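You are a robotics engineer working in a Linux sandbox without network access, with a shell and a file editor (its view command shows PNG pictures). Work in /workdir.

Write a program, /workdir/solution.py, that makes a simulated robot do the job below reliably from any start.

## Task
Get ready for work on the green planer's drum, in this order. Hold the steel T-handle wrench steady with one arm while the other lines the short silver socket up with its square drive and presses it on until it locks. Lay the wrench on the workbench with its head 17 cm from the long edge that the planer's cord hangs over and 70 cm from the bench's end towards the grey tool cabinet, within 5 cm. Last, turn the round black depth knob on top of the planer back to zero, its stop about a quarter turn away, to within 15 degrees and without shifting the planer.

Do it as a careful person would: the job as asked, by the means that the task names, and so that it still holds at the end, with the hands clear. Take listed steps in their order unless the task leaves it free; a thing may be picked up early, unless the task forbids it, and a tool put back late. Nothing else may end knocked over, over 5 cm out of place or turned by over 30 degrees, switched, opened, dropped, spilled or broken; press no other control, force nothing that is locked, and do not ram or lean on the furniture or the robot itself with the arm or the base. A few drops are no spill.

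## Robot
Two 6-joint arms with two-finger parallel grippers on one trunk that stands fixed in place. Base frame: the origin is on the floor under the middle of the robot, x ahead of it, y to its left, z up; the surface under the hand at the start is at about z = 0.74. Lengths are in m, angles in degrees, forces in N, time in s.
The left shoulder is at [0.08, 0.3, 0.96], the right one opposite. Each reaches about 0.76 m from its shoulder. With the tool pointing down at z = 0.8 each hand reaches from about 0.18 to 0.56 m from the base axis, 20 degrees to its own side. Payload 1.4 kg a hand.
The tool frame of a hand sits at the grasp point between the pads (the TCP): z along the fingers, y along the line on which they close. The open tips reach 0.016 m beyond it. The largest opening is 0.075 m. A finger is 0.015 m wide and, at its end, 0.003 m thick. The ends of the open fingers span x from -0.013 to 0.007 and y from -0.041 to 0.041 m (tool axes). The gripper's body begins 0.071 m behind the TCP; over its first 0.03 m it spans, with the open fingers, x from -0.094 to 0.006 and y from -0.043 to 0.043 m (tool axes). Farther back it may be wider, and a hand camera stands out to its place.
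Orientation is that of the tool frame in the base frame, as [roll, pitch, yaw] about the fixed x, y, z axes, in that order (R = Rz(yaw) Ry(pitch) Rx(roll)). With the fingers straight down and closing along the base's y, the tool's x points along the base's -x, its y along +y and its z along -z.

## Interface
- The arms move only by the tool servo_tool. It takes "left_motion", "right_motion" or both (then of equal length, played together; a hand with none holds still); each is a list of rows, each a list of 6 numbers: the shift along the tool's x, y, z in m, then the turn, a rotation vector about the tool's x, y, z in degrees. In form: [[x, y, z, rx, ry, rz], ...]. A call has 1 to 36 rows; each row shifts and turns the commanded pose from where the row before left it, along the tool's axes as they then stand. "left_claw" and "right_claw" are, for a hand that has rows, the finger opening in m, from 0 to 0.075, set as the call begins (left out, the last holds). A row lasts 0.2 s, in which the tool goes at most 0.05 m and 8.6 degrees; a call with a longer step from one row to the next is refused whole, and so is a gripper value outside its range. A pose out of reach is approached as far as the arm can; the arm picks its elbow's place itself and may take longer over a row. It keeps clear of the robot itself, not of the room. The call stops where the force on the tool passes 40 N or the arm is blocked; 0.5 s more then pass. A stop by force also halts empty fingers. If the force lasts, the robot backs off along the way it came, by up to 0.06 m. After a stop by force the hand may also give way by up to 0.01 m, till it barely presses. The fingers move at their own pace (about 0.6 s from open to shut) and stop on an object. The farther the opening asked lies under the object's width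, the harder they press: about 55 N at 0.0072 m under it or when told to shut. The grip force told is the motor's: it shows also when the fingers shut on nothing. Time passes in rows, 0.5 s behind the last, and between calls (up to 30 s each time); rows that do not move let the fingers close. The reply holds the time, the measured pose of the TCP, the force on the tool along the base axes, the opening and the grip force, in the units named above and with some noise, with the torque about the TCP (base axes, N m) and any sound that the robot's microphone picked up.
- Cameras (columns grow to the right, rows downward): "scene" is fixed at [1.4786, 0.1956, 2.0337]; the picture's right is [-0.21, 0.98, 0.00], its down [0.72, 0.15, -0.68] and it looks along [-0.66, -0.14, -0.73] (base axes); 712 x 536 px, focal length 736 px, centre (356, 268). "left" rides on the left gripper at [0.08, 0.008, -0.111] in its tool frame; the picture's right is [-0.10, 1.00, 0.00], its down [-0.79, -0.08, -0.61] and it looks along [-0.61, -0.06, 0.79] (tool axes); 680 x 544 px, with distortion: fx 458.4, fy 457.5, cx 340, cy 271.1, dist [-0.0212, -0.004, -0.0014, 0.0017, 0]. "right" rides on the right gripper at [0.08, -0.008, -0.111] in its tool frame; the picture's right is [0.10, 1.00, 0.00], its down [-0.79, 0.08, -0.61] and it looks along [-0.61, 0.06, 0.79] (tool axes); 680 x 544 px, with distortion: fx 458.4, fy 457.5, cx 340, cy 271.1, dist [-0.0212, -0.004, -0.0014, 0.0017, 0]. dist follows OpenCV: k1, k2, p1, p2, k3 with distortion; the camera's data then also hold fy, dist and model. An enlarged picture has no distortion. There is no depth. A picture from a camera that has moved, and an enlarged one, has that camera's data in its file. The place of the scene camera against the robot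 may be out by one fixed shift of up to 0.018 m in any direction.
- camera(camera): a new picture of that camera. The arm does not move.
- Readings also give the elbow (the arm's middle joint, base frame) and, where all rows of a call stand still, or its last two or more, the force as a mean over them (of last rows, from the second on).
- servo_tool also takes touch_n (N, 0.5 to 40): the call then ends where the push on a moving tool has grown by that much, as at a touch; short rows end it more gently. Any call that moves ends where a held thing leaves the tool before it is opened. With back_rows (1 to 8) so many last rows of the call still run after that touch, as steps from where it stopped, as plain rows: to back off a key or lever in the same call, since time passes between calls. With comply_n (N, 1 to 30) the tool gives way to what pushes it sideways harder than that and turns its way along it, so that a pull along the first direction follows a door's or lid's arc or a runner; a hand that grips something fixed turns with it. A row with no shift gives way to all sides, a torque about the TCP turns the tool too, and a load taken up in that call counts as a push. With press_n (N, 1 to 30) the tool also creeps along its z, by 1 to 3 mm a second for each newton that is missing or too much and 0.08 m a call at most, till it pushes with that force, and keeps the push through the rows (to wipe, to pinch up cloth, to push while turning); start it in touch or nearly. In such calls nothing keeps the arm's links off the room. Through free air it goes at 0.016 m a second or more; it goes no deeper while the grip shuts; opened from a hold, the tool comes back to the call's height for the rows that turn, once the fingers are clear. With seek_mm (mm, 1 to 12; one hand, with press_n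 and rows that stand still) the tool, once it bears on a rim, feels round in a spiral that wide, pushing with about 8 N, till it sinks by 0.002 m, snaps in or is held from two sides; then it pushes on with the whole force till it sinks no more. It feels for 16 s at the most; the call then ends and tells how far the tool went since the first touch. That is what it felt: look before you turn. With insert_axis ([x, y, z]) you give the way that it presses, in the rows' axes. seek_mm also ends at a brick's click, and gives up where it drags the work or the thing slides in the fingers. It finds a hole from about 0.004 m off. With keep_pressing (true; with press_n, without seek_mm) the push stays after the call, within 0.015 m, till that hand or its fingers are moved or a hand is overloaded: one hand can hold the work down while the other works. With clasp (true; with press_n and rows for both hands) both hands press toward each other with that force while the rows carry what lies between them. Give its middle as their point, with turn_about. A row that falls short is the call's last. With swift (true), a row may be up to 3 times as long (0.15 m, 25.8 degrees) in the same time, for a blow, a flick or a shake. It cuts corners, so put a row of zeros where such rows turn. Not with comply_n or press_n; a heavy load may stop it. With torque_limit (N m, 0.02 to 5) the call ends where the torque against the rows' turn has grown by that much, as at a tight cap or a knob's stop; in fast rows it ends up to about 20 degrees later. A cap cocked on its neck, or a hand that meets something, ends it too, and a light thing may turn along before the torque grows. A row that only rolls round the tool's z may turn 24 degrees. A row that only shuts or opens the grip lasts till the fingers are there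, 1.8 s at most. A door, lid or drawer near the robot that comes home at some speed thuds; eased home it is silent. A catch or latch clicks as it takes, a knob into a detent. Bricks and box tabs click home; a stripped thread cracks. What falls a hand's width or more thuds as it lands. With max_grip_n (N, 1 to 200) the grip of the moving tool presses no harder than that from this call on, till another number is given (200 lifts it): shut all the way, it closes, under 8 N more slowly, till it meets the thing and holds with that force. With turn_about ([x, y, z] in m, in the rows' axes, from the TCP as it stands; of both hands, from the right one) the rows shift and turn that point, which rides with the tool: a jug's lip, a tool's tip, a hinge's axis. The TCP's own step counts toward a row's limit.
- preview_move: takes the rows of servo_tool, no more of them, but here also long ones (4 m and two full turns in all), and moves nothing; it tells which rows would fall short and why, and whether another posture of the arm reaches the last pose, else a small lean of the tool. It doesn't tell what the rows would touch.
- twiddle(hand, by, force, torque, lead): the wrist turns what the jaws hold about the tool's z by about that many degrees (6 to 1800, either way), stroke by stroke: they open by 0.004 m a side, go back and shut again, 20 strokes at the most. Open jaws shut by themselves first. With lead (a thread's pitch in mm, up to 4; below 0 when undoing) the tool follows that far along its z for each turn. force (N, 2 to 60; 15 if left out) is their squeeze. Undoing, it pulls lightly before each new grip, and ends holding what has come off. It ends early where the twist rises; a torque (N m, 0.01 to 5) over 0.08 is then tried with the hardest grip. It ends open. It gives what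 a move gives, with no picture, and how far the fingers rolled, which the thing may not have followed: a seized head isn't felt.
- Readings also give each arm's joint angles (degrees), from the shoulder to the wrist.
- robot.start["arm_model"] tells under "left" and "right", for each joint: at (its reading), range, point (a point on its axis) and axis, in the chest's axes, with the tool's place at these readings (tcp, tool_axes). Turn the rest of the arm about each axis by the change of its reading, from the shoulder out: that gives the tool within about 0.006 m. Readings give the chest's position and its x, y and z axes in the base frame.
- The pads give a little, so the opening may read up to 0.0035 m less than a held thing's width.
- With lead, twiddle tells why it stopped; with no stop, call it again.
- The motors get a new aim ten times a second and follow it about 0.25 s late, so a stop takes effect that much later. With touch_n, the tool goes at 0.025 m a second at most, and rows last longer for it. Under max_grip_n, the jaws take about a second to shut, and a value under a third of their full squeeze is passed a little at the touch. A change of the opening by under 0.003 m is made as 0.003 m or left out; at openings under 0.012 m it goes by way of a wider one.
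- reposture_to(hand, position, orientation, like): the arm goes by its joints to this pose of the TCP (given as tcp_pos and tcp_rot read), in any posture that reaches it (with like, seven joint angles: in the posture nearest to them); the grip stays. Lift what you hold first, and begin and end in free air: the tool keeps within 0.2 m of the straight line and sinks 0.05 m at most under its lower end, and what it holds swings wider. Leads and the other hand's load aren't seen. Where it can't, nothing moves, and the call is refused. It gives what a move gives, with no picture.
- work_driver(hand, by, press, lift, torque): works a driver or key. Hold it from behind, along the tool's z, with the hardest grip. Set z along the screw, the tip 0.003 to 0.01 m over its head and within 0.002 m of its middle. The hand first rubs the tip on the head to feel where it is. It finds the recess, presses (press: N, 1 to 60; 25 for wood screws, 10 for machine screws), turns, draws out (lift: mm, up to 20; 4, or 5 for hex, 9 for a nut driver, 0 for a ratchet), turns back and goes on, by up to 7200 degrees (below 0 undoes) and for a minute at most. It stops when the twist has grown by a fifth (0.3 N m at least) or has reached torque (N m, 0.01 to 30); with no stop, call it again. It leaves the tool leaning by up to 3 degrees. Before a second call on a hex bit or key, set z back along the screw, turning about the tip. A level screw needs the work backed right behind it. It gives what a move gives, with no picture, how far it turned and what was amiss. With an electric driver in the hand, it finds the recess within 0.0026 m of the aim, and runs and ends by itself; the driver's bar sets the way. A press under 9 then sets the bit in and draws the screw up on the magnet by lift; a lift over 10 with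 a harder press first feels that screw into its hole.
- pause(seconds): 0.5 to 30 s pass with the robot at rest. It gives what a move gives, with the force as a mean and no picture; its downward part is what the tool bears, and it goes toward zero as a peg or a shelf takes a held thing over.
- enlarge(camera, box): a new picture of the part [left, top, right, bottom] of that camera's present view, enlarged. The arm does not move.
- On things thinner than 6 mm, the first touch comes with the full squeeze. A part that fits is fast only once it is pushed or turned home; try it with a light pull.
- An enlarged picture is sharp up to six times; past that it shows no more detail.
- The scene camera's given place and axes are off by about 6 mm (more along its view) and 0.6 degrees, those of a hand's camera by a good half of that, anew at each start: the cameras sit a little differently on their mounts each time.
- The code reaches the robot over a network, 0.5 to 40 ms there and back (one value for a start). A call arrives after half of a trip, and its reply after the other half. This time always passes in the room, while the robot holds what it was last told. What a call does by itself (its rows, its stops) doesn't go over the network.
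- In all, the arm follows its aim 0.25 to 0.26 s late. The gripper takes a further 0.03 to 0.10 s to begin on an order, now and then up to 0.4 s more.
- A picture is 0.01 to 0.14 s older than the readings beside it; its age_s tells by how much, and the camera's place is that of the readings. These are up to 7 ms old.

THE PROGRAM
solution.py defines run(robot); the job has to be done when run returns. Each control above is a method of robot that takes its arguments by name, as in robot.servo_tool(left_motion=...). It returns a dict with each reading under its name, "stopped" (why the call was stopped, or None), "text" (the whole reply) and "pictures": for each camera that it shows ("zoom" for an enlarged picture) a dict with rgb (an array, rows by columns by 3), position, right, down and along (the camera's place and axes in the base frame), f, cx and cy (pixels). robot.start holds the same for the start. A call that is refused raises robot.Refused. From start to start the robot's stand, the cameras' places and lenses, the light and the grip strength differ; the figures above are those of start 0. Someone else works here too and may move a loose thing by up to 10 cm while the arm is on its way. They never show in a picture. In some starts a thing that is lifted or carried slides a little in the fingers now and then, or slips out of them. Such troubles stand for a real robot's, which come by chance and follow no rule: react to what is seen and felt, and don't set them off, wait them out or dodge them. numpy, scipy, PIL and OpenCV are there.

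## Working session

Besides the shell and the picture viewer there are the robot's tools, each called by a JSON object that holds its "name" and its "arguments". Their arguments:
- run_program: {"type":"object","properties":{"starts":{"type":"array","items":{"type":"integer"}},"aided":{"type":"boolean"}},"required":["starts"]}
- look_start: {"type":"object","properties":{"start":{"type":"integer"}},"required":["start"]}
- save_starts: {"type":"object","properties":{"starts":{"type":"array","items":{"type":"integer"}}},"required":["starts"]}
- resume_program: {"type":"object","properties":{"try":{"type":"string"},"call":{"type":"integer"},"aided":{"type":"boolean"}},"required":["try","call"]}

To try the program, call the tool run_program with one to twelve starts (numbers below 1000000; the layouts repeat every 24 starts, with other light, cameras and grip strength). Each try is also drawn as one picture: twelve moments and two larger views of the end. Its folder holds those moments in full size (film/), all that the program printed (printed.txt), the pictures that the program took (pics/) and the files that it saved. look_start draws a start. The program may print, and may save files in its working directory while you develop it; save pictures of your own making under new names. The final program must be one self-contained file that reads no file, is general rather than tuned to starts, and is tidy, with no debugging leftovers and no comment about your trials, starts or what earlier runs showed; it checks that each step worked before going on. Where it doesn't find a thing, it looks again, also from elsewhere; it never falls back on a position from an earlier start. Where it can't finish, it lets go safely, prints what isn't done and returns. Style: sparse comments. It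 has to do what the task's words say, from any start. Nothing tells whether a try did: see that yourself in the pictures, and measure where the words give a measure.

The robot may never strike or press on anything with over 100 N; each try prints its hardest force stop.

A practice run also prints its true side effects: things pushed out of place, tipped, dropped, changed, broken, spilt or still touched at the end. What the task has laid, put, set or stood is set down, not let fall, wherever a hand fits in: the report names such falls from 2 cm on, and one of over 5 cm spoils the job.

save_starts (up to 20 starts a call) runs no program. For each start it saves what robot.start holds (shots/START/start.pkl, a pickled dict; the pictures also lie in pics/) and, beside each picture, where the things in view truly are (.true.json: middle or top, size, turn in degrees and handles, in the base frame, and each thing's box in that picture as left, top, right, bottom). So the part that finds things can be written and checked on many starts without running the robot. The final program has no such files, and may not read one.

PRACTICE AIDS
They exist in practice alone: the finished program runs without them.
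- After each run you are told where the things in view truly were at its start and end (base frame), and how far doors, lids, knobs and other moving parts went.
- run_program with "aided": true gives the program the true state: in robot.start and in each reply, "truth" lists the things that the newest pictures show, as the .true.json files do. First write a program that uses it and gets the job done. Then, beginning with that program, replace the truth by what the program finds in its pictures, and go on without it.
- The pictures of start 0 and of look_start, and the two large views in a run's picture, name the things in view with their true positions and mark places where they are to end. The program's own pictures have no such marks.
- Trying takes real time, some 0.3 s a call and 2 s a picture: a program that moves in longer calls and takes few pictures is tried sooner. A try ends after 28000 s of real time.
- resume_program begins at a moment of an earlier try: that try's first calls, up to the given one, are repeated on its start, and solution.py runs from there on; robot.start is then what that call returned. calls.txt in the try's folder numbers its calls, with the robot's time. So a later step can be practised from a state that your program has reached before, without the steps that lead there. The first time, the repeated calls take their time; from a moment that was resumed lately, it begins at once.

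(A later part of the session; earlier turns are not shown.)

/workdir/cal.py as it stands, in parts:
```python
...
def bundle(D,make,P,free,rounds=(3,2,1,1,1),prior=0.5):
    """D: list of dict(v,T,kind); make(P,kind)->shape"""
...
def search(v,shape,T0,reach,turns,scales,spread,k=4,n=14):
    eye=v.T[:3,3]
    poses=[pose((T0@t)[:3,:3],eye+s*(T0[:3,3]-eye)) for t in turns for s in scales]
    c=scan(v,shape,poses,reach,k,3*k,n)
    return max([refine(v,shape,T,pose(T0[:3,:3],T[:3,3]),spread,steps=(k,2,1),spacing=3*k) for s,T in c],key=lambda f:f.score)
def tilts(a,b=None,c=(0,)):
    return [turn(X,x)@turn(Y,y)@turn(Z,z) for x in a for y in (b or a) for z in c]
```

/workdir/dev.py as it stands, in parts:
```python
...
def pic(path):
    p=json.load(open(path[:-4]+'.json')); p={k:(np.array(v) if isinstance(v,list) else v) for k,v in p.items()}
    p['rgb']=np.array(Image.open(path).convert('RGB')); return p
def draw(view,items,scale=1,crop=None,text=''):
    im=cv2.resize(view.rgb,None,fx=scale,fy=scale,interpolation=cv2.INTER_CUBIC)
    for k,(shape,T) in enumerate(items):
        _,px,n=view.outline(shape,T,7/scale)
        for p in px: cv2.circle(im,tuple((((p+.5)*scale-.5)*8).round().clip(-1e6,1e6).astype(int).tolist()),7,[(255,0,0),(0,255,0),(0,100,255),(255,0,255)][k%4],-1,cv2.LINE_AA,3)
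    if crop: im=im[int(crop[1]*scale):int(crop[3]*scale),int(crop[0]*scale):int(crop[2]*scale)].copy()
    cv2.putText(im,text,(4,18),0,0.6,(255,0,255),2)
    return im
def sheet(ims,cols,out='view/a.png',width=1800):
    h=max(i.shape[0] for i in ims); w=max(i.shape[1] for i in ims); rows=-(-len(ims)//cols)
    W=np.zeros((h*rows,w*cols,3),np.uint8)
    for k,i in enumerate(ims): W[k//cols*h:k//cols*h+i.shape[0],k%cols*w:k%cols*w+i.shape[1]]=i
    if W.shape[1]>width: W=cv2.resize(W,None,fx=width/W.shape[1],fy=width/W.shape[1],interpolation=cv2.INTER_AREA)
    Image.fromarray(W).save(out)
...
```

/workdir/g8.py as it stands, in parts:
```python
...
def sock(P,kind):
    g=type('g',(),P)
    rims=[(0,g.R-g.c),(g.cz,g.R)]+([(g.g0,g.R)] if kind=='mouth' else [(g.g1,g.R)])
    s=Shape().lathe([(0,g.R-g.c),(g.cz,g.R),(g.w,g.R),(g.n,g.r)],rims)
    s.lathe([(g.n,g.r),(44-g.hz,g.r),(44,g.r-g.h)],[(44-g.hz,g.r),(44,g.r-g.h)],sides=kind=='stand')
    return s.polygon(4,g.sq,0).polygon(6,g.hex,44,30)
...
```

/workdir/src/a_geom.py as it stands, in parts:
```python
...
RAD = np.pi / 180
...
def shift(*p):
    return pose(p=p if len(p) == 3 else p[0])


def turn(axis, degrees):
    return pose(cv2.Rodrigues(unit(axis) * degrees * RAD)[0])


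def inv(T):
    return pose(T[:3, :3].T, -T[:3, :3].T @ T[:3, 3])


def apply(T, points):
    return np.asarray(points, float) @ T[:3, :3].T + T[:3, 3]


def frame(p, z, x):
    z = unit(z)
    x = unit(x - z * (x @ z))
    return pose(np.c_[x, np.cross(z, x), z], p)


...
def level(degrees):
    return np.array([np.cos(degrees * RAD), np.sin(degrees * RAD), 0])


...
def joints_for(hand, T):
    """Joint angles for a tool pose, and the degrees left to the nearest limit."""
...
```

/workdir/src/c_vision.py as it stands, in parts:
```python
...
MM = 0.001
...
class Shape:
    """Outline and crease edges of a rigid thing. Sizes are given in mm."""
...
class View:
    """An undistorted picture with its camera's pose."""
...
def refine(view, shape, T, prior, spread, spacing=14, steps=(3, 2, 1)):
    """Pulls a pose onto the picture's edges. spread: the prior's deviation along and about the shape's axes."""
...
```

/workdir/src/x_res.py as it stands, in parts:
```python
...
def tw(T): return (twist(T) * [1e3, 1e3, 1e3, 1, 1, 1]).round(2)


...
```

View /workdir/view/b.png

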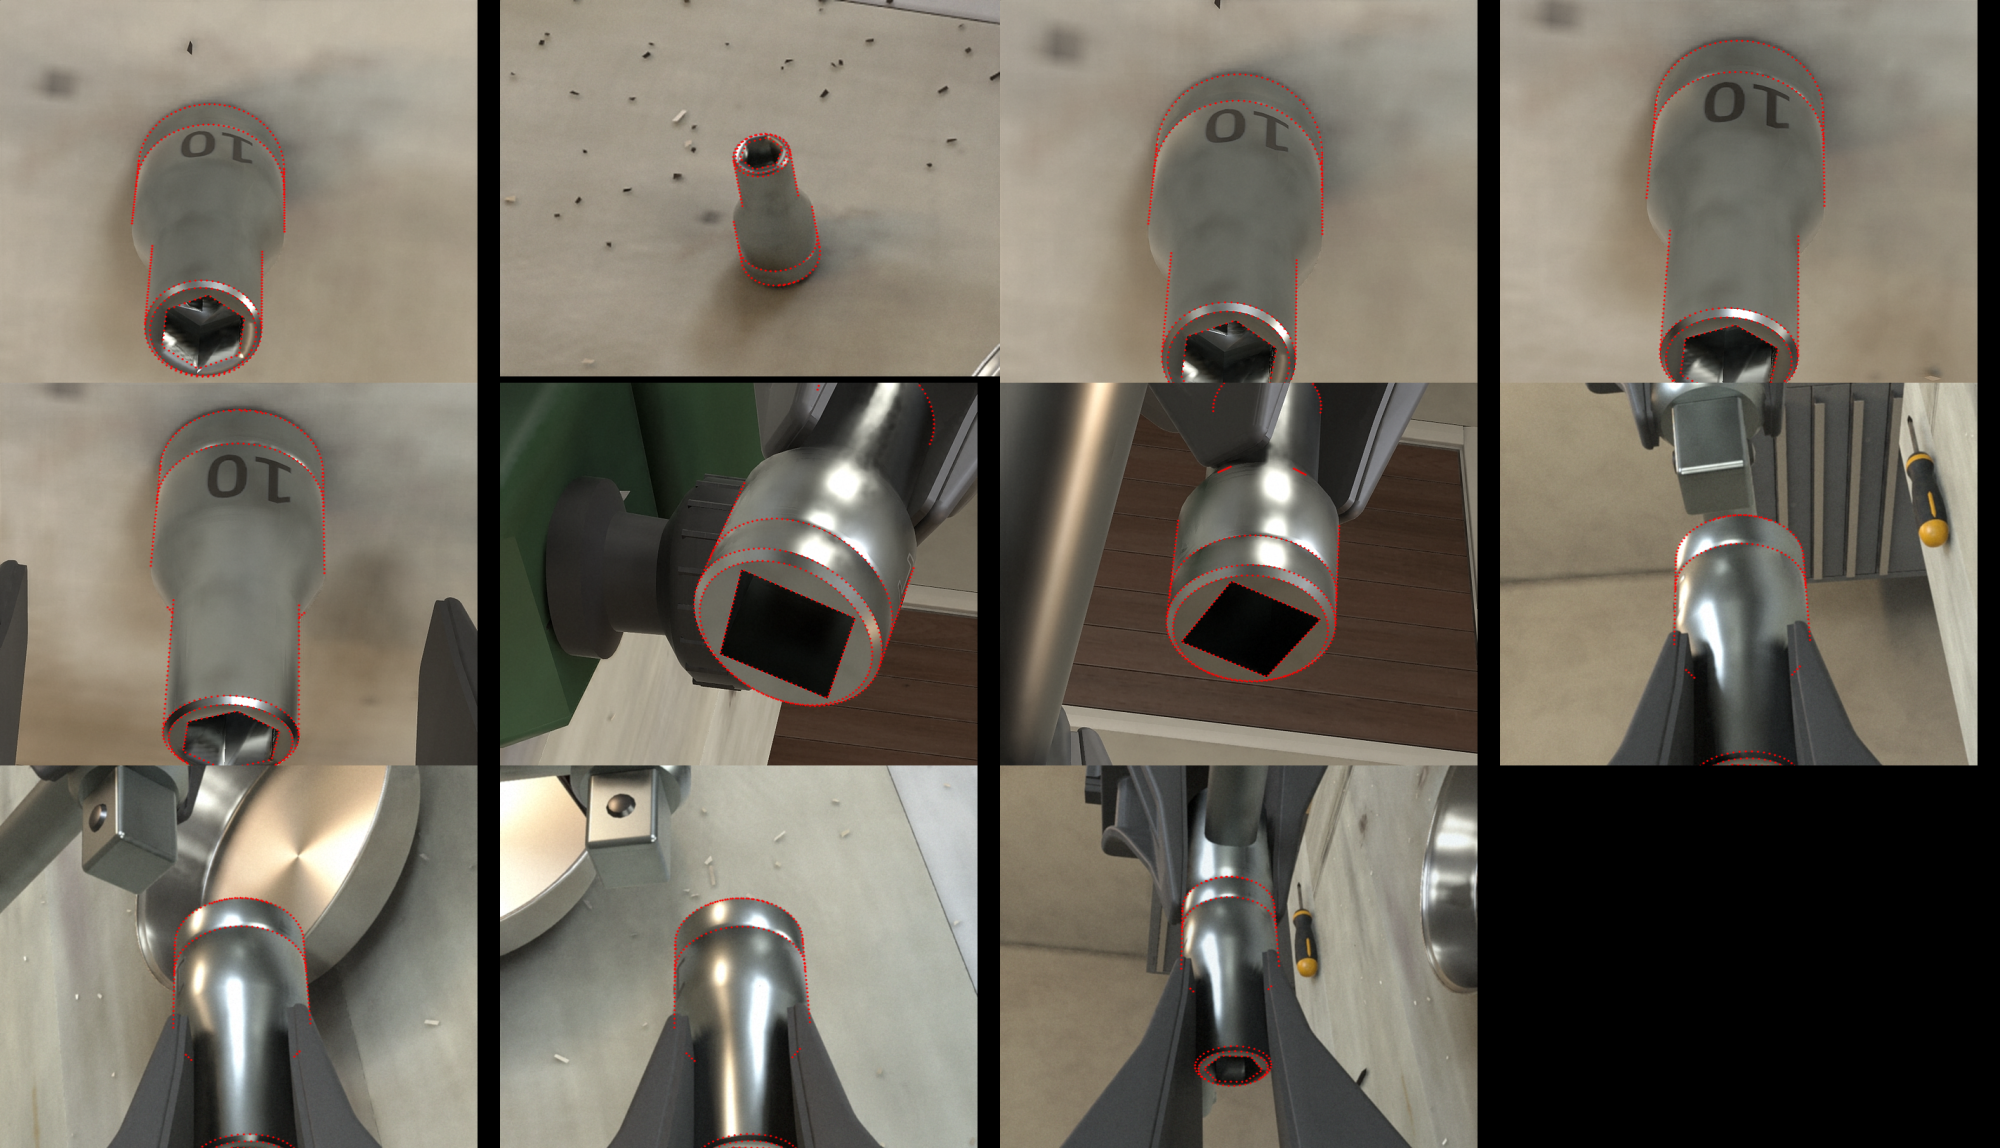

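```bash
cd /workdir; export OMP_NUM_THREADS=1 OPENBLAS_NUM_THREADS=1; cat >> g8.py <<'E'
P=bundle(D,sock,P,['R','c','cz','g0','g1','r','hz','h','sq','hex'],rounds=(2,1,1,1))
for d in D: print(tw(d['T']), refine(d['v'],sock(P,d['kind']),d['T'],d['T'],[.01]*3+[5]*3,steps=(1,)).score)
E
time python g8.py | tail -17
cat > g9.py <<'E'
exec(open('cal.py').read())
def dish(P,kind):
    g=type('g',(),P)
    s=Shape()
    s.rings+=[(np.eye(4),g.z*MM,g.R*MM),(np.eye(4),g.zi*MM,g.ri*MM),(np.eye(4),g.zb*MM,g.rb*MM)]
    return s
P=dict(R=74,z=41,zi=41.5,ri=71,zb=1,rb=64)
v=View(pic('runs/004_start0/pics/001_zoom.png'))
fit=search(v,dish(P,0),shift(.55,-.15,.74),0.03,tilts((0,)),(1,),[.01]*2+[.005,.5,.5,.01],3)
print(fit.score,tw(fit.T))
sheet([draw(v,[(dish(P,0),fit.T)],scale=2.5)],1,out='view/b.png',width=2000)
E
python g9.py
```

```text
runs/012_start0/pics/157_zoom.png 0.5410123816526207 [ 0.65 -2.3   3.16  6.14  1.68  0.27]
{'R': 10.771, 'c': 0.922, 'cz': 0.974, 'g0': 6.045, 'g1': 7.12, 'r': 7.655, 'hz': 0.655, 'h': 0.641, 'sq': 12.958, 'hex': 10.174} [0.73 0.78 0.7  0.68 0.62 0.42 0.44 0.68 0.55 0.66 0.7 ]
{'R': 10.778, 'c': 0.93, 'cz': 1.002, 'g0': 6.036, 'g1': 7.119, 'r': 7.673, 'hz': 0.611, 'h': 0.619, 'sq': 12.966, 'hex': 10.205} [0.32 0.42 0.32 0.26 0.33 0.21 0.22 0.33 0.25 0.36 0.4 ]
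{'R': 10.781, 'c': 0.93, 'cz': 1.008, 'g0': 6.033, 'g1': 7.125, 'r': 7.676, 'hz': 0.609, 'h': 0.619, 'sq': 12.969, 'hex': 10.21} [0.3  0.4  0.26 0.26 0.32 0.21 0.22 0.31 0.25 0.36 0.39]
{'R': 10.783, 'c': 0.935, 'cz': 1.011, 'g0': 6.033, 'g1': 7.126, 'r': 7.677, 'hz': 0.609, 'h': 0.619, 'sq': 12.97, 'hex': 10.213} [0.3  0.4  0.25 0.26 0.3  0.21 0.21 0.3  0.25 0.36 0.39]
sd {'R': 0.0, 'c': 0.01, 'cz': 0.01, 'g0': 0.02, 'g1': 0.02, 'r': 0.01, 'hz': 0.02, 'h': 0.01, 'sq': 0.02, 'hex': 0.02}
[ 478.22 -304.12  742.54   -0.64   -2.66   -2.2 ] 0.6788559710255682
[ 464.68 -297.94  728.39    0.35   -0.09   -0.49] 0.6090511434083918
[ 479.74 -299.64  744.07    0.27   -3.05   -2.5 ] 0.7567106386719568
[ 477.49 -300.03  743.98    0.16   -3.06   -2.06] 0.7855916732536278
[ 476.47 -299.83  743.31    0.23   -2.96   -2.24] 0.741287174811308
[478.03  63.72 897.57 -72.76 -50.12 -63.41] 0.804234799526241
[505.84  60.43 972.24 -72.78 -50.38 -63.53] 0.7957121755502157
[475.31  47.57 921.34 -67.35 -74.51 -79.65] 0.5955623756952136
[468.69  49.81 909.81 -80.27 -36.93 -48.11] 0.6831595482792783
[462.99  49.78 915.64 -84.37  -0.79 -16.93] 0.6175758031000608
[468.54  25.95 930.53 -77.24 -65.26 -70.83] 0.5680624671860421
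0.4231773424325203 [ 549.1  -144.7   737.48   -0.08    0.86    0.  ]
real	0m10.346s
user	0m10.109s
sys	0m0.232s
```

View /workdir/view/b.png

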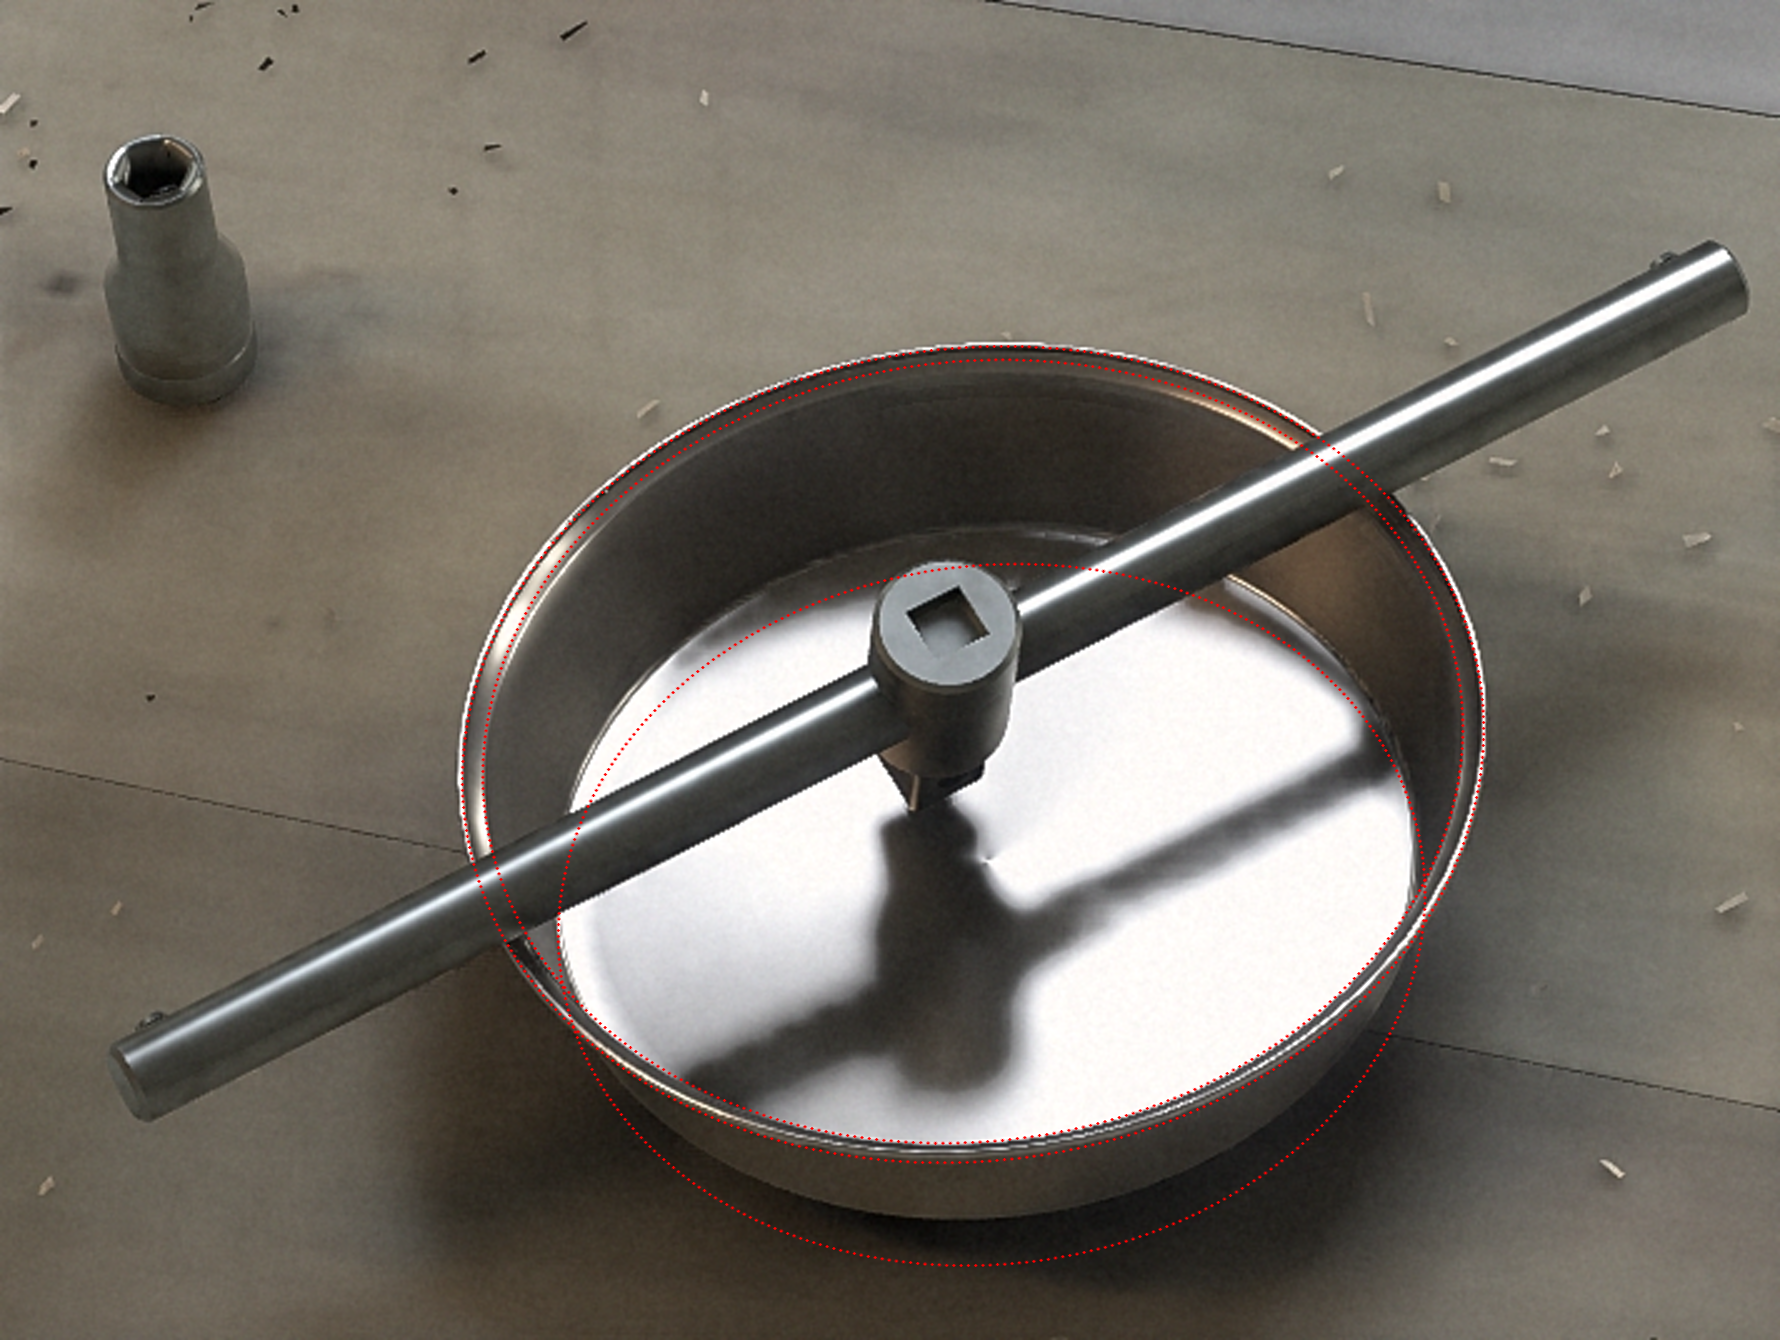

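```bash
cd /workdir; export OMP_NUM_THREADS=1 OPENBLAS_NUM_THREADS=1; cat j1.py; python j1.py 006_start0 right | head -60
```

```text
exec(open('dev.py').read())
log=pickle.load(open(f'runs/{sys.argv[1]}/log.pkl','rb'))
H=sys.argv[2]
aim={h:tool_pose(log[0][2],h) for h in SIDE}
pq=pa=None
for i,(n,kw,o) in enumerate(log):
    if n=='servo_tool':
        for h in SIDE:
            for r in kw.get(h+'_motion',[]): aim[h]=aim[h]@untwist(np.array(r))
    if 'left_tcp_pos' not in o: continue
    a=joints_for(H,aim[H])[0]; q=joints_for(H,tool_pose(o,H))[0]
    if pq is not None and (abs(a-pa).max()>0 or abs(q-pq).max()>0.12):
        f=lambda v:' '.join('%6.2f'%x for x in v)
        print('%3d %5s %2d'%(i,n[:5],len(kw.get(H+'_motion',[]))),'da',f(a-pa),' dq',f(q-pq),' lag',f(a-q))
    pq,pa=q,a
  1 servo  4 da  -0.26  -0.09   7.88 -27.49  -0.30   0.24  dq  -0.12   0.06   7.49 -27.05  -0.19   0.27  lag  -0.14  -0.15   0.39  -0.44  -0.11  -0.04
  4 servo  2 da   0.00   4.66   4.28  -8.94   0.00  -0.00  dq   0.10   4.02   4.34  -8.96   0.10  -0.00  lag  -0.24   0.49   0.33  -0.42  -0.21  -0.03
  5 servo  1 da  -0.24   0.49   0.33  -0.42  -0.21   0.00  dq  -0.05   0.28   0.53  -0.91   0.02   0.04  lag  -0.42   0.70   0.13   0.07  -0.44  -0.08
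  6 servo  1 da  -0.18   0.21  -0.68   1.33  -0.23   0.00  dq  -0.23   0.37  -0.26   1.28  -0.38   0.07  lag  -0.37   0.53  -0.29   0.12  -0.29  -0.14
  7 servo  1 da   0.26  -0.76   0.54  -1.63   0.57  -0.00  dq   0.08  -0.04  -0.03  -1.34   0.10  -0.02  lag  -0.19  -0.19   0.27  -0.18   0.18  -0.13
  8 servo  1 da  -0.25  -0.13   0.08   1.38  -0.00  -0.00  dq  -0.07  -0.02   0.16   0.76   0.11   0.03  lag  -0.37  -0.30   0.20   0.44   0.07  -0.15
  9 servo  1 da   0.25  -0.11  -0.55  -1.06  -0.00  -0.00  dq   0.04  -0.02  -0.22  -0.16   0.02   0.04  lag  -0.16  -0.39  -0.13  -0.46   0.06  -0.20
 11 servo  2 da   0.15   3.44   1.91  -4.37  -0.13   0.00  dq   0.16   2.22   1.46  -4.28   0.09  -0.03  lag  -0.17   0.83   0.32  -0.54  -0.16  -0.16
 12 servo  1 da  -0.39   0.83   0.32  -0.54  -0.16  -0.00  dq  -0.28   1.10   0.23  -0.63  -0.26  -0.17  lag  -0.28   0.56   0.40  -0.46  -0.06   0.01
 13 servo  1 da   0.33  -0.87   0.09  -0.00   0.52   0.00  dq   0.15  -0.10   0.12  -0.23   0.32   0.05  lag  -0.10  -0.21   0.36  -0.24   0.15  -0.04
 14 servo  1 da  -0.26  -0.17   0.00   1.15  -0.63   0.00  dq  -0.15  -0.06   0.08   0.59  -0.32  -0.05  lag  -0.21  -0.31   0.29   0.33  -0.17   0.01
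 15 servo  1 da   0.33  -0.11  -0.60  -1.12   0.52  -0.00  dq   0.16   0.04  -0.38  -0.26   0.19  -0.03  lag  -0.04  -0.46   0.07  -0.53   0.17   0.04
 16 servo  1 da  -0.27  -0.15   0.75  -0.00  -0.50  -0.00  dq  -0.11   0.01   0.15  -0.16  -0.00  -0.01  lag  -0.20  -0.62   0.67  -0.37  -0.33   0.06
 18 servo  6 da   0.00   0.00   0.00   0.00   0.00   0.00  dq  -0.04  -0.42   0.27   0.15  -0.02  -0.04  lag  -0.16  -0.20   0.39  -0.51  -0.32   0.10
 20 servo  5 da   0.00  -6.89  -4.85  11.75   0.00   0.00  dq   0.04  -5.90  -4.00  10.81   0.02   0.04  lag  -0.20  -1.19  -0.46   0.43  -0.33   0.06
 23 servo 14 da  45.26  12.08 -19.35   7.69   0.25   0.00  dq  44.52  10.19 -18.92   7.73  -0.29   0.02  lag   0.53   0.71  -0.90   0.39   0.21   0.02
 24 servo  2 da  -0.00   4.52   4.44  -8.96  -0.00  -0.00  dq   0.44   4.67   3.25  -8.11   0.15   0.13  lag   0.08   0.56   0.30  -0.46   0.06  -0.11
 25 servo  1 da   0.08   0.56   0.30  -0.46   0.00   0.00  dq   0.11   0.49   0.29  -0.38  -0.10   0.01  lag   0.05   0.62   0.31  -0.53   0.16  -0.12
 26 servo  3 da  -0.00   1.80   0.86  -2.65  -0.00  -0.00  dq  -0.01   0.64   0.48  -1.21   0.10  -0.01  lag   0.06   1.78   0.69  -1.97   0.06  -0.11
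 28 servo  4 da   0.00   0.00   0.00   0.00   0.00   0.00  dq   0.05   0.94  -0.04  -0.80   0.02   0.05  lag   0.00   0.84   0.75  -1.19   0.04  -0.17
 29 servo  7 da  -0.00  -8.14  -7.94  16.09  -0.00  -0.00  dq  -0.12  -6.20  -6.79  14.79  -0.04  -0.11  lag   0.12  -1.10  -0.40   0.10   0.08  -0.06
 31 servo 18 da -28.22  19.60 -36.18  28.98  13.19  61.02  dq -27.88  17.45 -35.82  28.47  12.90  60.59  lag  -0.23   1.06  -0.75   0.59   0.37   0.37
 34 servo  2 da  -0.00   0.97   8.41  -9.38   0.00   0.00  dq   0.09   1.38   7.14  -8.48   0.03   0.20  lag  -0.32   0.65   0.52  -0.31   0.35   0.17
 35 servo  1 da  -0.32   0.65   0.52  -0.31   0.35  -0.00  dq  -0.31   0.68   0.96  -0.61   0.10  -0.07  lag  -0.33   0.62   0.08  -0.02   0.60   0.24
 36 servo  1 da  -0.00  -0.63  -0.92   1.14   0.25   0.24  dq  -0.05   0.03  -0.28   0.93   0.48   0.20  lag  -0.28  -0.04  -0.56   0.19   0.36   0.28
 37 servo  1 da   0.26  -0.06  -0.16  -1.47  -0.65  -0.00  dq   0.20   0.04  -0.73  -1.00  -0.22   0.19  lag  -0.22  -0.14   0.01  -0.28  -0.07   0.09
 38 servo  1 da  -0.38  -0.10   1.05   1.21  -0.00  -0.00  dq  -0.27  -0.01   1.71   0.62  -0.01   0.07  lag  -0.33  -0.23  -0.66   0.30  -0.06   0.01
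 39 servo  1 da   0.32  -0.09  -1.63  -1.10  -0.00  -0.71  dq   0.30  -0.19  -2.67  -0.40   0.08  -0.18  lag  -0.30  -0.13   0.39  -0.39  -0.14  -0.52
 41 servo  2 da   0.11   1.70   4.10  -3.89   0.06   0.47  dq  -0.08   1.04   3.63  -3.56  -0.10  -0.10  lag  -0.11   0.53   0.86  -0.72   0.01   0.04
 42 servo  1 da  -0.33   0.53   0.86  -0.72  -0.00  -0.00  dq  -0.26   0.58   1.61  -1.21  -0.05  -0.12  lag  -0.19   0.48   0.10  -0.23   0.06   0.16
 43 servo  1 da   0.36  -0.65  -1.23   1.33  -0.00  -0.00  dq   0.22  -0.11  -1.61   1.38   0.04   0.04  lag  -0.05  -0.06   0.49  -0.28   0.01   0.12
 44 servo  1 da  -0.30   0.66   1.34  -1.73  -0.00  -0.00  dq  -0.16   0.19   1.05  -1.66  -0.00   0.04  lag  -0.19   0.41   0.78  -0.35   0.02   0.08
 45 servo  1 da   0.29  -0.73  -0.67   1.61  -0.00  -0.00  dq   0.19  -0.02  -0.21   1.12   0.02   0.09  lag  -0.08  -0.31   0.32   0.14  -0.01  -0.01
 46 servo  1 da  -0.32  -0.11   0.00  -1.19  -0.00  -0.00  dq  -0.21  -0.07  -0.35  -0.37   0.04   0.01  lag  -0.20  -0.35   0.67  -0.68  -0.04  -0.02
 48 servo  6 da   0.00   0.00   0.00   0.00   0.00   0.00  dq   0.01   0.07  -0.11  -0.43  -0.14  -0.01  lag  -0.21  -0.42   0.78  -0.25   0.10  -0.01
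 50 servo  5 da   0.00  -2.43  -9.12  11.55   0.00   0.00  dq  -0.07  -1.03  -8.77  11.53   0.02  -0.07  lag  -0.13  -1.82   0.43  -0.22   0.08   0.06
 52 pause  0 da   0.00   0.00   0.00   0.00   0.00   0.00  dq   0.01   0.05  -0.22   0.26   0.05   0.03  lag  -0.14  -1.87   0.65  -0.48   0.03   0.02
 54 servo 33 da -12.04 -15.83  79.54 -145.80 -73.67  28.98  dq -12.02 -15.77  80.04 -142.93 -72.73  27.69  lag  -0.15  -1.92   0.12  -3.34  -0.91   1.32
 77 servo  4 da  14.51   2.17  -5.54   3.37  14.51   0.00  dq  13.98   1.03  -4.67   2.40  13.50   0.43  lag   0.43  -0.56  -0.99  -2.34   0.15   0.91
 78 servo  1 da   0.43  -1.16  -0.99  -3.18   0.15   0.91  dq   0.34  -0.21  -0.84  -2.42   0.06   0.90  lag   0.51  -1.52  -1.14  -3.11   0.24   0.92
 79 servo  1 da   0.09  -0.35  -0.15  -0.00   0.09  -0.00  dq   0.11  -0.08  -0.19  -0.17   0.01   0.01  lag   0.49  -1.79  -1.11  -2.94   0.32   0.91
 80 servo  1 da   0.00  -0.28  -0.00   1.08   0.00  -0.00  dq   0.08  -0.02   0.01   0.59   0.08  -0.01  lag   0.42  -2.05  -1.11  -2.45   0.24   0.92
 81 servo  1 da  -0.31  -0.26  -0.00  -1.19   0.00  -0.00  dq  -0.21  -0.21  -0.14  -0.37  -0.01   0.02  lag   0.32  -2.10  -0.97  -3.26   0.25   0.90
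 82 servo  1 da   0.33  -0.05   0.65  -0.00   0.00  -0.00  dq   0.30  -0.18   0.03   0.01   0.10  -0.10  lag   0.35  -1.97  -0.35  -3.27   0.15   1.00
```

```bash
cd /workdir; export OMP_NUM_THREADS=1 OPENBLAS_NUM_THREADS=1; cat > k4.py <<'E'
exec(open('dev.py').read())
np.set_printoptions(precision=0)
def slant(p, az, phi): return shift(np.array(p)) @ turn(Z, az) @ turn(Y, 180 - phi)
for sl in (25,35):
  GS=shift(-.003,0,.007)@turn(Y,sl)@turn(X,180)@shift(0,0,-.039)   # socket in tool
  GW=shift(-.003,0,.007)@turn(Y,15)@shift(0,0,.003)
  print('slant',sl)
  for p in ((.42,0,.88),(.42,0,.95),(.47,0.02,.95),(.47,0.0,.88),(.37,0,.88)):
    for az in (75,90,105):
      W=frame(p,level(az),level(az+90))
      qr,sr=joints_for('right',W@inv(GW))
      out=[]
      for roll in (-45,-20,0,20,45):
        S=frame(apply(W,[0,0,.03]),level(az),Z)@turn(Z,roll)
        q,s=joints_for('left',S@inv(GS)); out.append(int(s))
        if roll==0: q0=q
      print(p,az,'R',qr,int(sr),'L',q0,out)
  for p in ((.42,-.02,.76),(.37,.03,.76)):
   for az in (60,70,80,90,100):
    for dip in (20,30,45):
      out=[]
      for roll in (-45,-20,0,20,45):
        z=level(az)*np.cos(dip*RAD)+Z*np.sin(dip*RAD)
        S=frame(np.array(p)+.016*z,z,Z)@turn(Z,roll)
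        q,s=joints_for('left',S@inv(GS)); out.append(int(s))
        if roll==0: q0=q
      print('lay',p,az,dip,q0,out)
E
python k4.py
```

```text
slant 25
(0.42, 0, 0.88) 75 R [ 22.  50. 135. -95. -38.  90.] -7 L [ -9.  53.  83.  58.  64. -75.] [18, 21, 23, 6, -21]
(0.42, 0, 0.88) 90 R [ 19.  52. 125. -87. -56.  90.] 0 L [  -9.   36.  117.   10.   64. -110.] [15, 10, 7, 7, 10]
(0.42, 0, 0.88) 105 R [ 17.  56. 113. -78. -73.  90.] 9 L [ -12.   27.  140.  -32.   54. -141.] [0, -12, -22, -31, -42]
(0.42, 0, 0.95) 75 R [ 22.  32. 139. -81. -38.  90.] 6 L [ -9.  45.  78.  69.  64. -75.] [18, 21, 18, -4, -31]
(0.42, 0, 0.95) 90 R [ 19.  37. 128. -75. -56.  90.] 13 L [  -9.   25.  113.   24.   64. -110.] [15, 10, 7, 7, 9]
(0.42, 0, 0.95) 105 R [ 17.  43. 115. -68. -73.  90.] 15 L [ -12.   12.  137.  -14.   54. -141.] [0, -12, -22, -31, -42]
(0.47, 0.02, 0.95) 75 R [ 22.  38. 125. -73. -38.  90.] 14 L [ -5.  61.  51.  88.  63. -68.] [17, 21, 0, -35, -78]
(0.47, 0.02, 0.95) 90 R [ 19.  44. 113. -67. -56.  90.] 21 L [  -5.   36.   95.   38.   65. -102.] [20, 17, 16, 16, -8]
(0.47, 0.02, 0.95) 105 R [ 18.  50.  99. -59. -72.  90.] 15 L [  -7.   20.  124.   -4.   57. -134.] [4, -7, -16, -23, -28]
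(0.47, 0.0, 0.88) 75 R [ 19.  53. 124. -86. -41.  90.] 1 L [ -8.  65.  58.  72.  64. -73.] [18, 21, 16, -13, -66]
(0.47, 0.0, 0.88) 90 R [ 16.  56. 112. -78. -59.  90.] 9 L [  -8.   44.  101.   19.   64. -108.] [16, 12, 9, 9, 7]
(0.47, 0.0, 0.88) 105 R [ 15.  61.  98. -69. -75.  90.] 13 L [ -11.   33.  127.  -23.   55. -139.] [2, -11, -20, -29, -38]
(0.37, 0, 0.88) 75 R [  26.   49.  146. -105.  -34.   90.] -17 L [-10.  43. 101.  47.  65. -78.] [19, 21, 23, 18, -6]
(0.37, 0, 0.88) 90 R [ 21.  50. 137. -97. -54.  90.] -8 L [ -10.   28.  131.   -0.   63. -113.] [13, 7, 4, 3, 7]
(0.37, 0, 0.88) 105 R [ 19.  52. 125. -87. -71.  90.] 0 L [ -15.   22.  153.  -41.   52. -143.] [0, -14, -25, -35, -47]
lay (0.42, -0.02, 0.76) 60 20 [-17.  71.  57.  65.  44. -72.] [34, 40, 23, 2, -41]
lay (0.42, -0.02, 0.76) 60 30 [-20.  63.  63.  60.  34. -78.] [45, 43, 27, 10, -23]
lay (0.42, -0.02, 0.76) 60 45 [-25.  56.  68.  58.  20. -85.] [59, 43, 29, 15, -5]
lay (0.42, -0.02, 0.76) 70 20 [-17.  60.  80.  44.  45. -85.] [37, 41, 32, 22, 3]
lay (0.42, -0.02, 0.76) 70 30 [-20.  54.  82.  44.  35. -89.] [48, 40, 28, 16, 1]
lay (0.42, -0.02, 0.76) 70 45 [-25.  49.  80.  48.  20. -96.] [56, 37, 22, 7, -9]
lay (0.42, -0.02, 0.76) 80 20 [ -17.   51.   97.   24.   45. -100.] [40, 28, 18, 9, -1]
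lay (0.42, -0.02, 0.76) 80 30 [ -20.   47.   96.   30.   34. -102.] [44, 28, 15, 4, -10]
lay (0.42, -0.02, 0.76) 80 45 [ -26.   44.   91.   40.   19. -107.] [45, 26, 11, -3, -20]
lay (0.42, -0.02, 0.76) 90 20 [ -18.   45.  112.    5.   42. -115.] [28, 14, 3, -6, -18]
lay (0.42, -0.02, 0.76) 90 30 [ -21.   41.  109.   16.   32. -115.] [32, 15, 2, -9, -24]
lay (0.42, -0.02, 0.76) 90 45 [ -27.   39.  100.   32.   18. -118.] [34, 14, 0, -15, -32]
lay (0.42, -0.02, 0.76) 100 20 [ -20.   41.  125.  -12.   38. -129.] [16, 0, -11, -23, -37]
lay (0.42, -0.02, 0.76) 100 30 [ -23.   36.  120.    3.   29. -129.] [20, 2, -10, -23, -40]
lay (0.42, -0.02, 0.76) 100 45 [ -29.   35.  108.   25.   15. -131.] [23, 2, -12, -27, -45]
lay (0.37, 0.03, 0.76) 60 20 [-13.  58.  84.  55.  42. -66.] [34, 41, 33, 18, 0]
lay (0.37, 0.03, 0.76) 60 30 [-16.  51.  89.  50.  34. -73.] [44, 50, 37, 24, 7]
lay (0.37, 0.03, 0.76) 60 45 [-22.  42.  93.  47.  20. -81.] [59, 52, 36, 21, 3]
lay (0.37, 0.03, 0.76) 70 20 [-12.  51.  99.  38.  44. -78.] [35, 41, 39, 29, 15]
lay (0.37, 0.03, 0.76) 70 30 [-15.  44. 102.  37.  35. -84.] [46, 46, 34, 21, 6]
lay (0.37, 0.03, 0.76) 70 45 [-22.  37. 103.  40.  20. -92.] [57, 41, 26, 11, -6]
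lay (0.37, 0.03, 0.76) 80 20 [-11.  44. 114.  21.  45. -92.] [39, 35, 26, 16, 5]
lay (0.37, 0.03, 0.76) 80 30 [-15.  38. 114.  24.  35. -96.] [45, 34, 21, 10, -4]
lay (0.37, 0.03, 0.76) 80 45 [ -22.   32.  111.   32.   20. -103.] [48, 30, 15, 0, -16]
lay (0.37, 0.03, 0.76) 90 20 [ -12.   38.  128.    2.   44. -107.] [34, 21, 11, 1, -9]
lay (0.37, 0.03, 0.76) 90 30 [ -16.   32.  126.   11.   33. -109.] [35, 21, 8, -3, -17]
lay (0.37, 0.03, 0.76) 90 45 [ -23.   28.  119.   25.   18. -115.] [38, 18, 3, -10, -28]
lay (0.37, 0.03, 0.76) 100 20 [ -14.   34.  139.  -16.   40. -122.] [21, 6, -4, -14, -27]
lay (0.37, 0.03, 0.76) 100 30 [ -18.   28.  136.   -2.   30. -123.] [25, 7, -5, -17, -32]
lay (0.37, 0.03, 0.76) 100 45 [ -25.   24.  126.   18.   16. -127.] [26, 6, -8, -23, -41]
slant 35
(0.42, 0, 0.88) 75 R [ 22.  50. 135. -95. -38.  90.] -7 L [-10.  47.  85.  55.  55. -81.] [29, 31, 32, 6, -29]
(0.42, 0, 0.88) 90 R [ 19.  52. 125. -87. -56.  90.] 0 L [ -10.   32.  114.   20.   54. -108.] [16, 11, 10, 11, 8]
(0.42, 0, 0.88) 105 R [ 17.  56. 113. -78. -73.  90.] 9 L [ -14.   21.  136.  -11.   46. -134.] [1, -9, -15, -19, -19]
(0.42, 0, 0.95) 75 R [ 22.  32. 139. -81. -38.  90.] 6 L [-10.  41.  79.  68.  55. -81.] [29, 31, 20, -5, -47]
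(0.42, 0, 0.95) 90 R [ 19.  37. 128. -75. -56.  90.] 13 L [ -10.   23.  108.   35.   54. -108.] [16, 11, 10, 11, -3]
(0.42, 0, 0.95) 105 R [ 17.  43. 115. -68. -73.  90.] 15 L [ -14.    9.  130.    7.   46. -134.] [1, -9, -15, -19, -19]
(0.47, 0.02, 0.95) 75 R [ 22.  38. 125. -73. -38.  90.] 14 L [ -6.  56.  53.  83.  54. -75.] [26, 30, 4, -40, -95]
(0.47, 0.02, 0.95) 90 R [ 19.  44. 113. -67. -56.  90.] 21 L [  -6.   34.   91.   46.   55. -101.] [20, 17, 17, 14, -20]
(0.47, 0.02, 0.95) 105 R [ 18.  50.  99. -59. -72.  90.] 15 L [  -9.   18.  117.   15.   49. -127.] [5, -4, -9, -12, -9]
(0.47, 0.0, 0.88) 75 R [ 19.  53. 124. -86. -41.  90.] 1 L [ -9.  59.  62.  67.  55. -79.] [28, 31, 20, -16, -82]
(0.47, 0.0, 0.88) 90 R [ 16.  56. 112. -78. -59.  90.] 9 L [  -9.   40.   98.   29.   54. -106.] [17, 13, 12, 13, -5]
(0.47, 0.0, 0.88) 105 R [ 15.  61.  98. -69. -75.  90.] 13 L [ -12.   28.  123.   -4.   47. -131.] [3, -7, -13, -17, -16]
(0.37, 0, 0.88) 75 R [  26.   49.  146. -105.  -34.   90.] -17 L [-11.  38. 102.  45.  55. -83.] [30, 31, 33, 17, -10]
(0.37, 0, 0.88) 90 R [ 21.  50. 137. -97. -54.  90.] -8 L [ -12.   23.  128.   13.   53. -110.] [14, 9, 7, 8, 12]
(0.37, 0, 0.88) 105 R [ 19.  52. 125. -87. -71.  90.] 0 L [ -16.   13.  148.  -18.   44. -137.] [0, -11, -18, -23, -23]
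lay (0.42, -0.02, 0.76) 60 20 [-19.  65.  63.  60.  34. -77.] [43, 50, 28, 1, -59]
lay (0.42, -0.02, 0.76) 60 30 [-23.  59.  67.  58.  25. -82.] [53, 47, 30, 6, -47]
lay (0.42, -0.02, 0.76) 60 45 [-28.  54.  68.  58.  10. -88.] [62, 44, 29, 8, -37]
lay (0.42, -0.02, 0.76) 70 20 [-19.  56.  81.  44.  35. -89.] [47, 37, 29, 20, -14]
lay (0.42, -0.02, 0.76) 70 30 [-22.  51.  82.  46.  25. -93.] [50, 36, 25, 14, -7]
lay (0.42, -0.02, 0.76) 70 45 [-29.  49.  78.  52.  10. -99.] [52, 33, 19, 5, -9]
lay (0.42, -0.02, 0.76) 80 20 [ -19.   48.   97.   29.   34. -101.] [36, 25, 16, 9, 0]
lay (0.42, -0.02, 0.76) 80 30 [ -23.   45.   94.   35.   24. -104.] [39, 24, 13, 3, -7]
lay (0.42, -0.02, 0.76) 80 45 [ -29.   44.   86.   46.    9. -110.] [41, 22, 8, -4, -19]
lay (0.42, -0.02, 0.76) 90 20 [ -21.   42.  109.   15.   32. -115.] [25, 12, 3, -4, -12]
lay (0.42, -0.02, 0.76) 90 30 [ -24.   40.  104.   25.   23. -116.] [28, 12, 1, -8, -19]
lay (0.42, -0.02, 0.76) 90 45 [ -30.   40.   93.   42.    9. -121.] [30, 11, -2, -15, -29]
lay (0.42, -0.02, 0.76) 100 20 [ -23.   37.  120.    2.   29. -128.] [14, 0, -10, -18, -27]
lay (0.42, -0.02, 0.76) 100 30 [ -26.   35.  113.   16.   20. -129.] [17, 0, -10, -21, -32]
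lay (0.42, -0.02, 0.76) 100 45 [ -32.   37.   99.   37.    7. -132.] [19, 0, -14, -26, -41]
lay (0.37, 0.03, 0.76) 60 20 [-15.  52.  89.  49.  34. -72.] [41, 49, 38, 19, -6]
lay (0.37, 0.03, 0.76) 60 30 [-19.  46.  92.  47.  24. -78.] [51, 52, 40, 22, 0]
lay (0.37, 0.03, 0.76) 60 45 [-26.  39.  95.  47.  10. -86.] [56, 47, 32, 18, 1]
lay (0.37, 0.03, 0.76) 70 20 [-14.  45. 102.  36.  35. -83.] [45, 43, 34, 26, 7]
lay (0.37, 0.03, 0.76) 70 30 [-18.  40. 103.  37.  25. -88.] [48, 41, 29, 18, 6]
lay (0.37, 0.03, 0.76) 70 45 [-26.  35. 102.  42.  10. -96.] [49, 36, 22, 8, -6]
lay (0.37, 0.03, 0.76) 80 20 [-14.  39. 114.  23.  35. -95.] [38, 31, 22, 14, 6]
lay (0.37, 0.03, 0.76) 80 30 [ -19.   35.  113.   28.   25. -100.] [39, 29, 18, 8, -2]
lay (0.37, 0.03, 0.76) 80 45 [ -26.   32.  108.   38.   10. -106.] [43, 25, 11, -1, -15]
lay (0.37, 0.03, 0.76) 90 20 [ -15.   34.  126.   10.   34. -109.] [28, 17, 9, 2, -5]
lay (0.37, 0.03, 0.76) 90 30 [ -20.   30.  123.   19.   23. -112.] [31, 17, 6, -3, -13]
lay (0.37, 0.03, 0.76) 90 45 [ -27.   28.  114.   33.    9. -118.] [33, 14, 0, -12, -25]
lay (0.37, 0.03, 0.76) 100 20 [ -18.   29.  136.   -4.   31. -122.] [18, 4, -4, -12, -19]
lay (0.37, 0.03, 0.76) 100 30 [ -22.   25.  131.   10.   21. -125.] [20, 4, -6, -16, -26]
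lay (0.37, 0.03, 0.76) 100 45 [ -29.   25.  119.   30.    8. -130.] [21, 1, -11, -23, -37]
```

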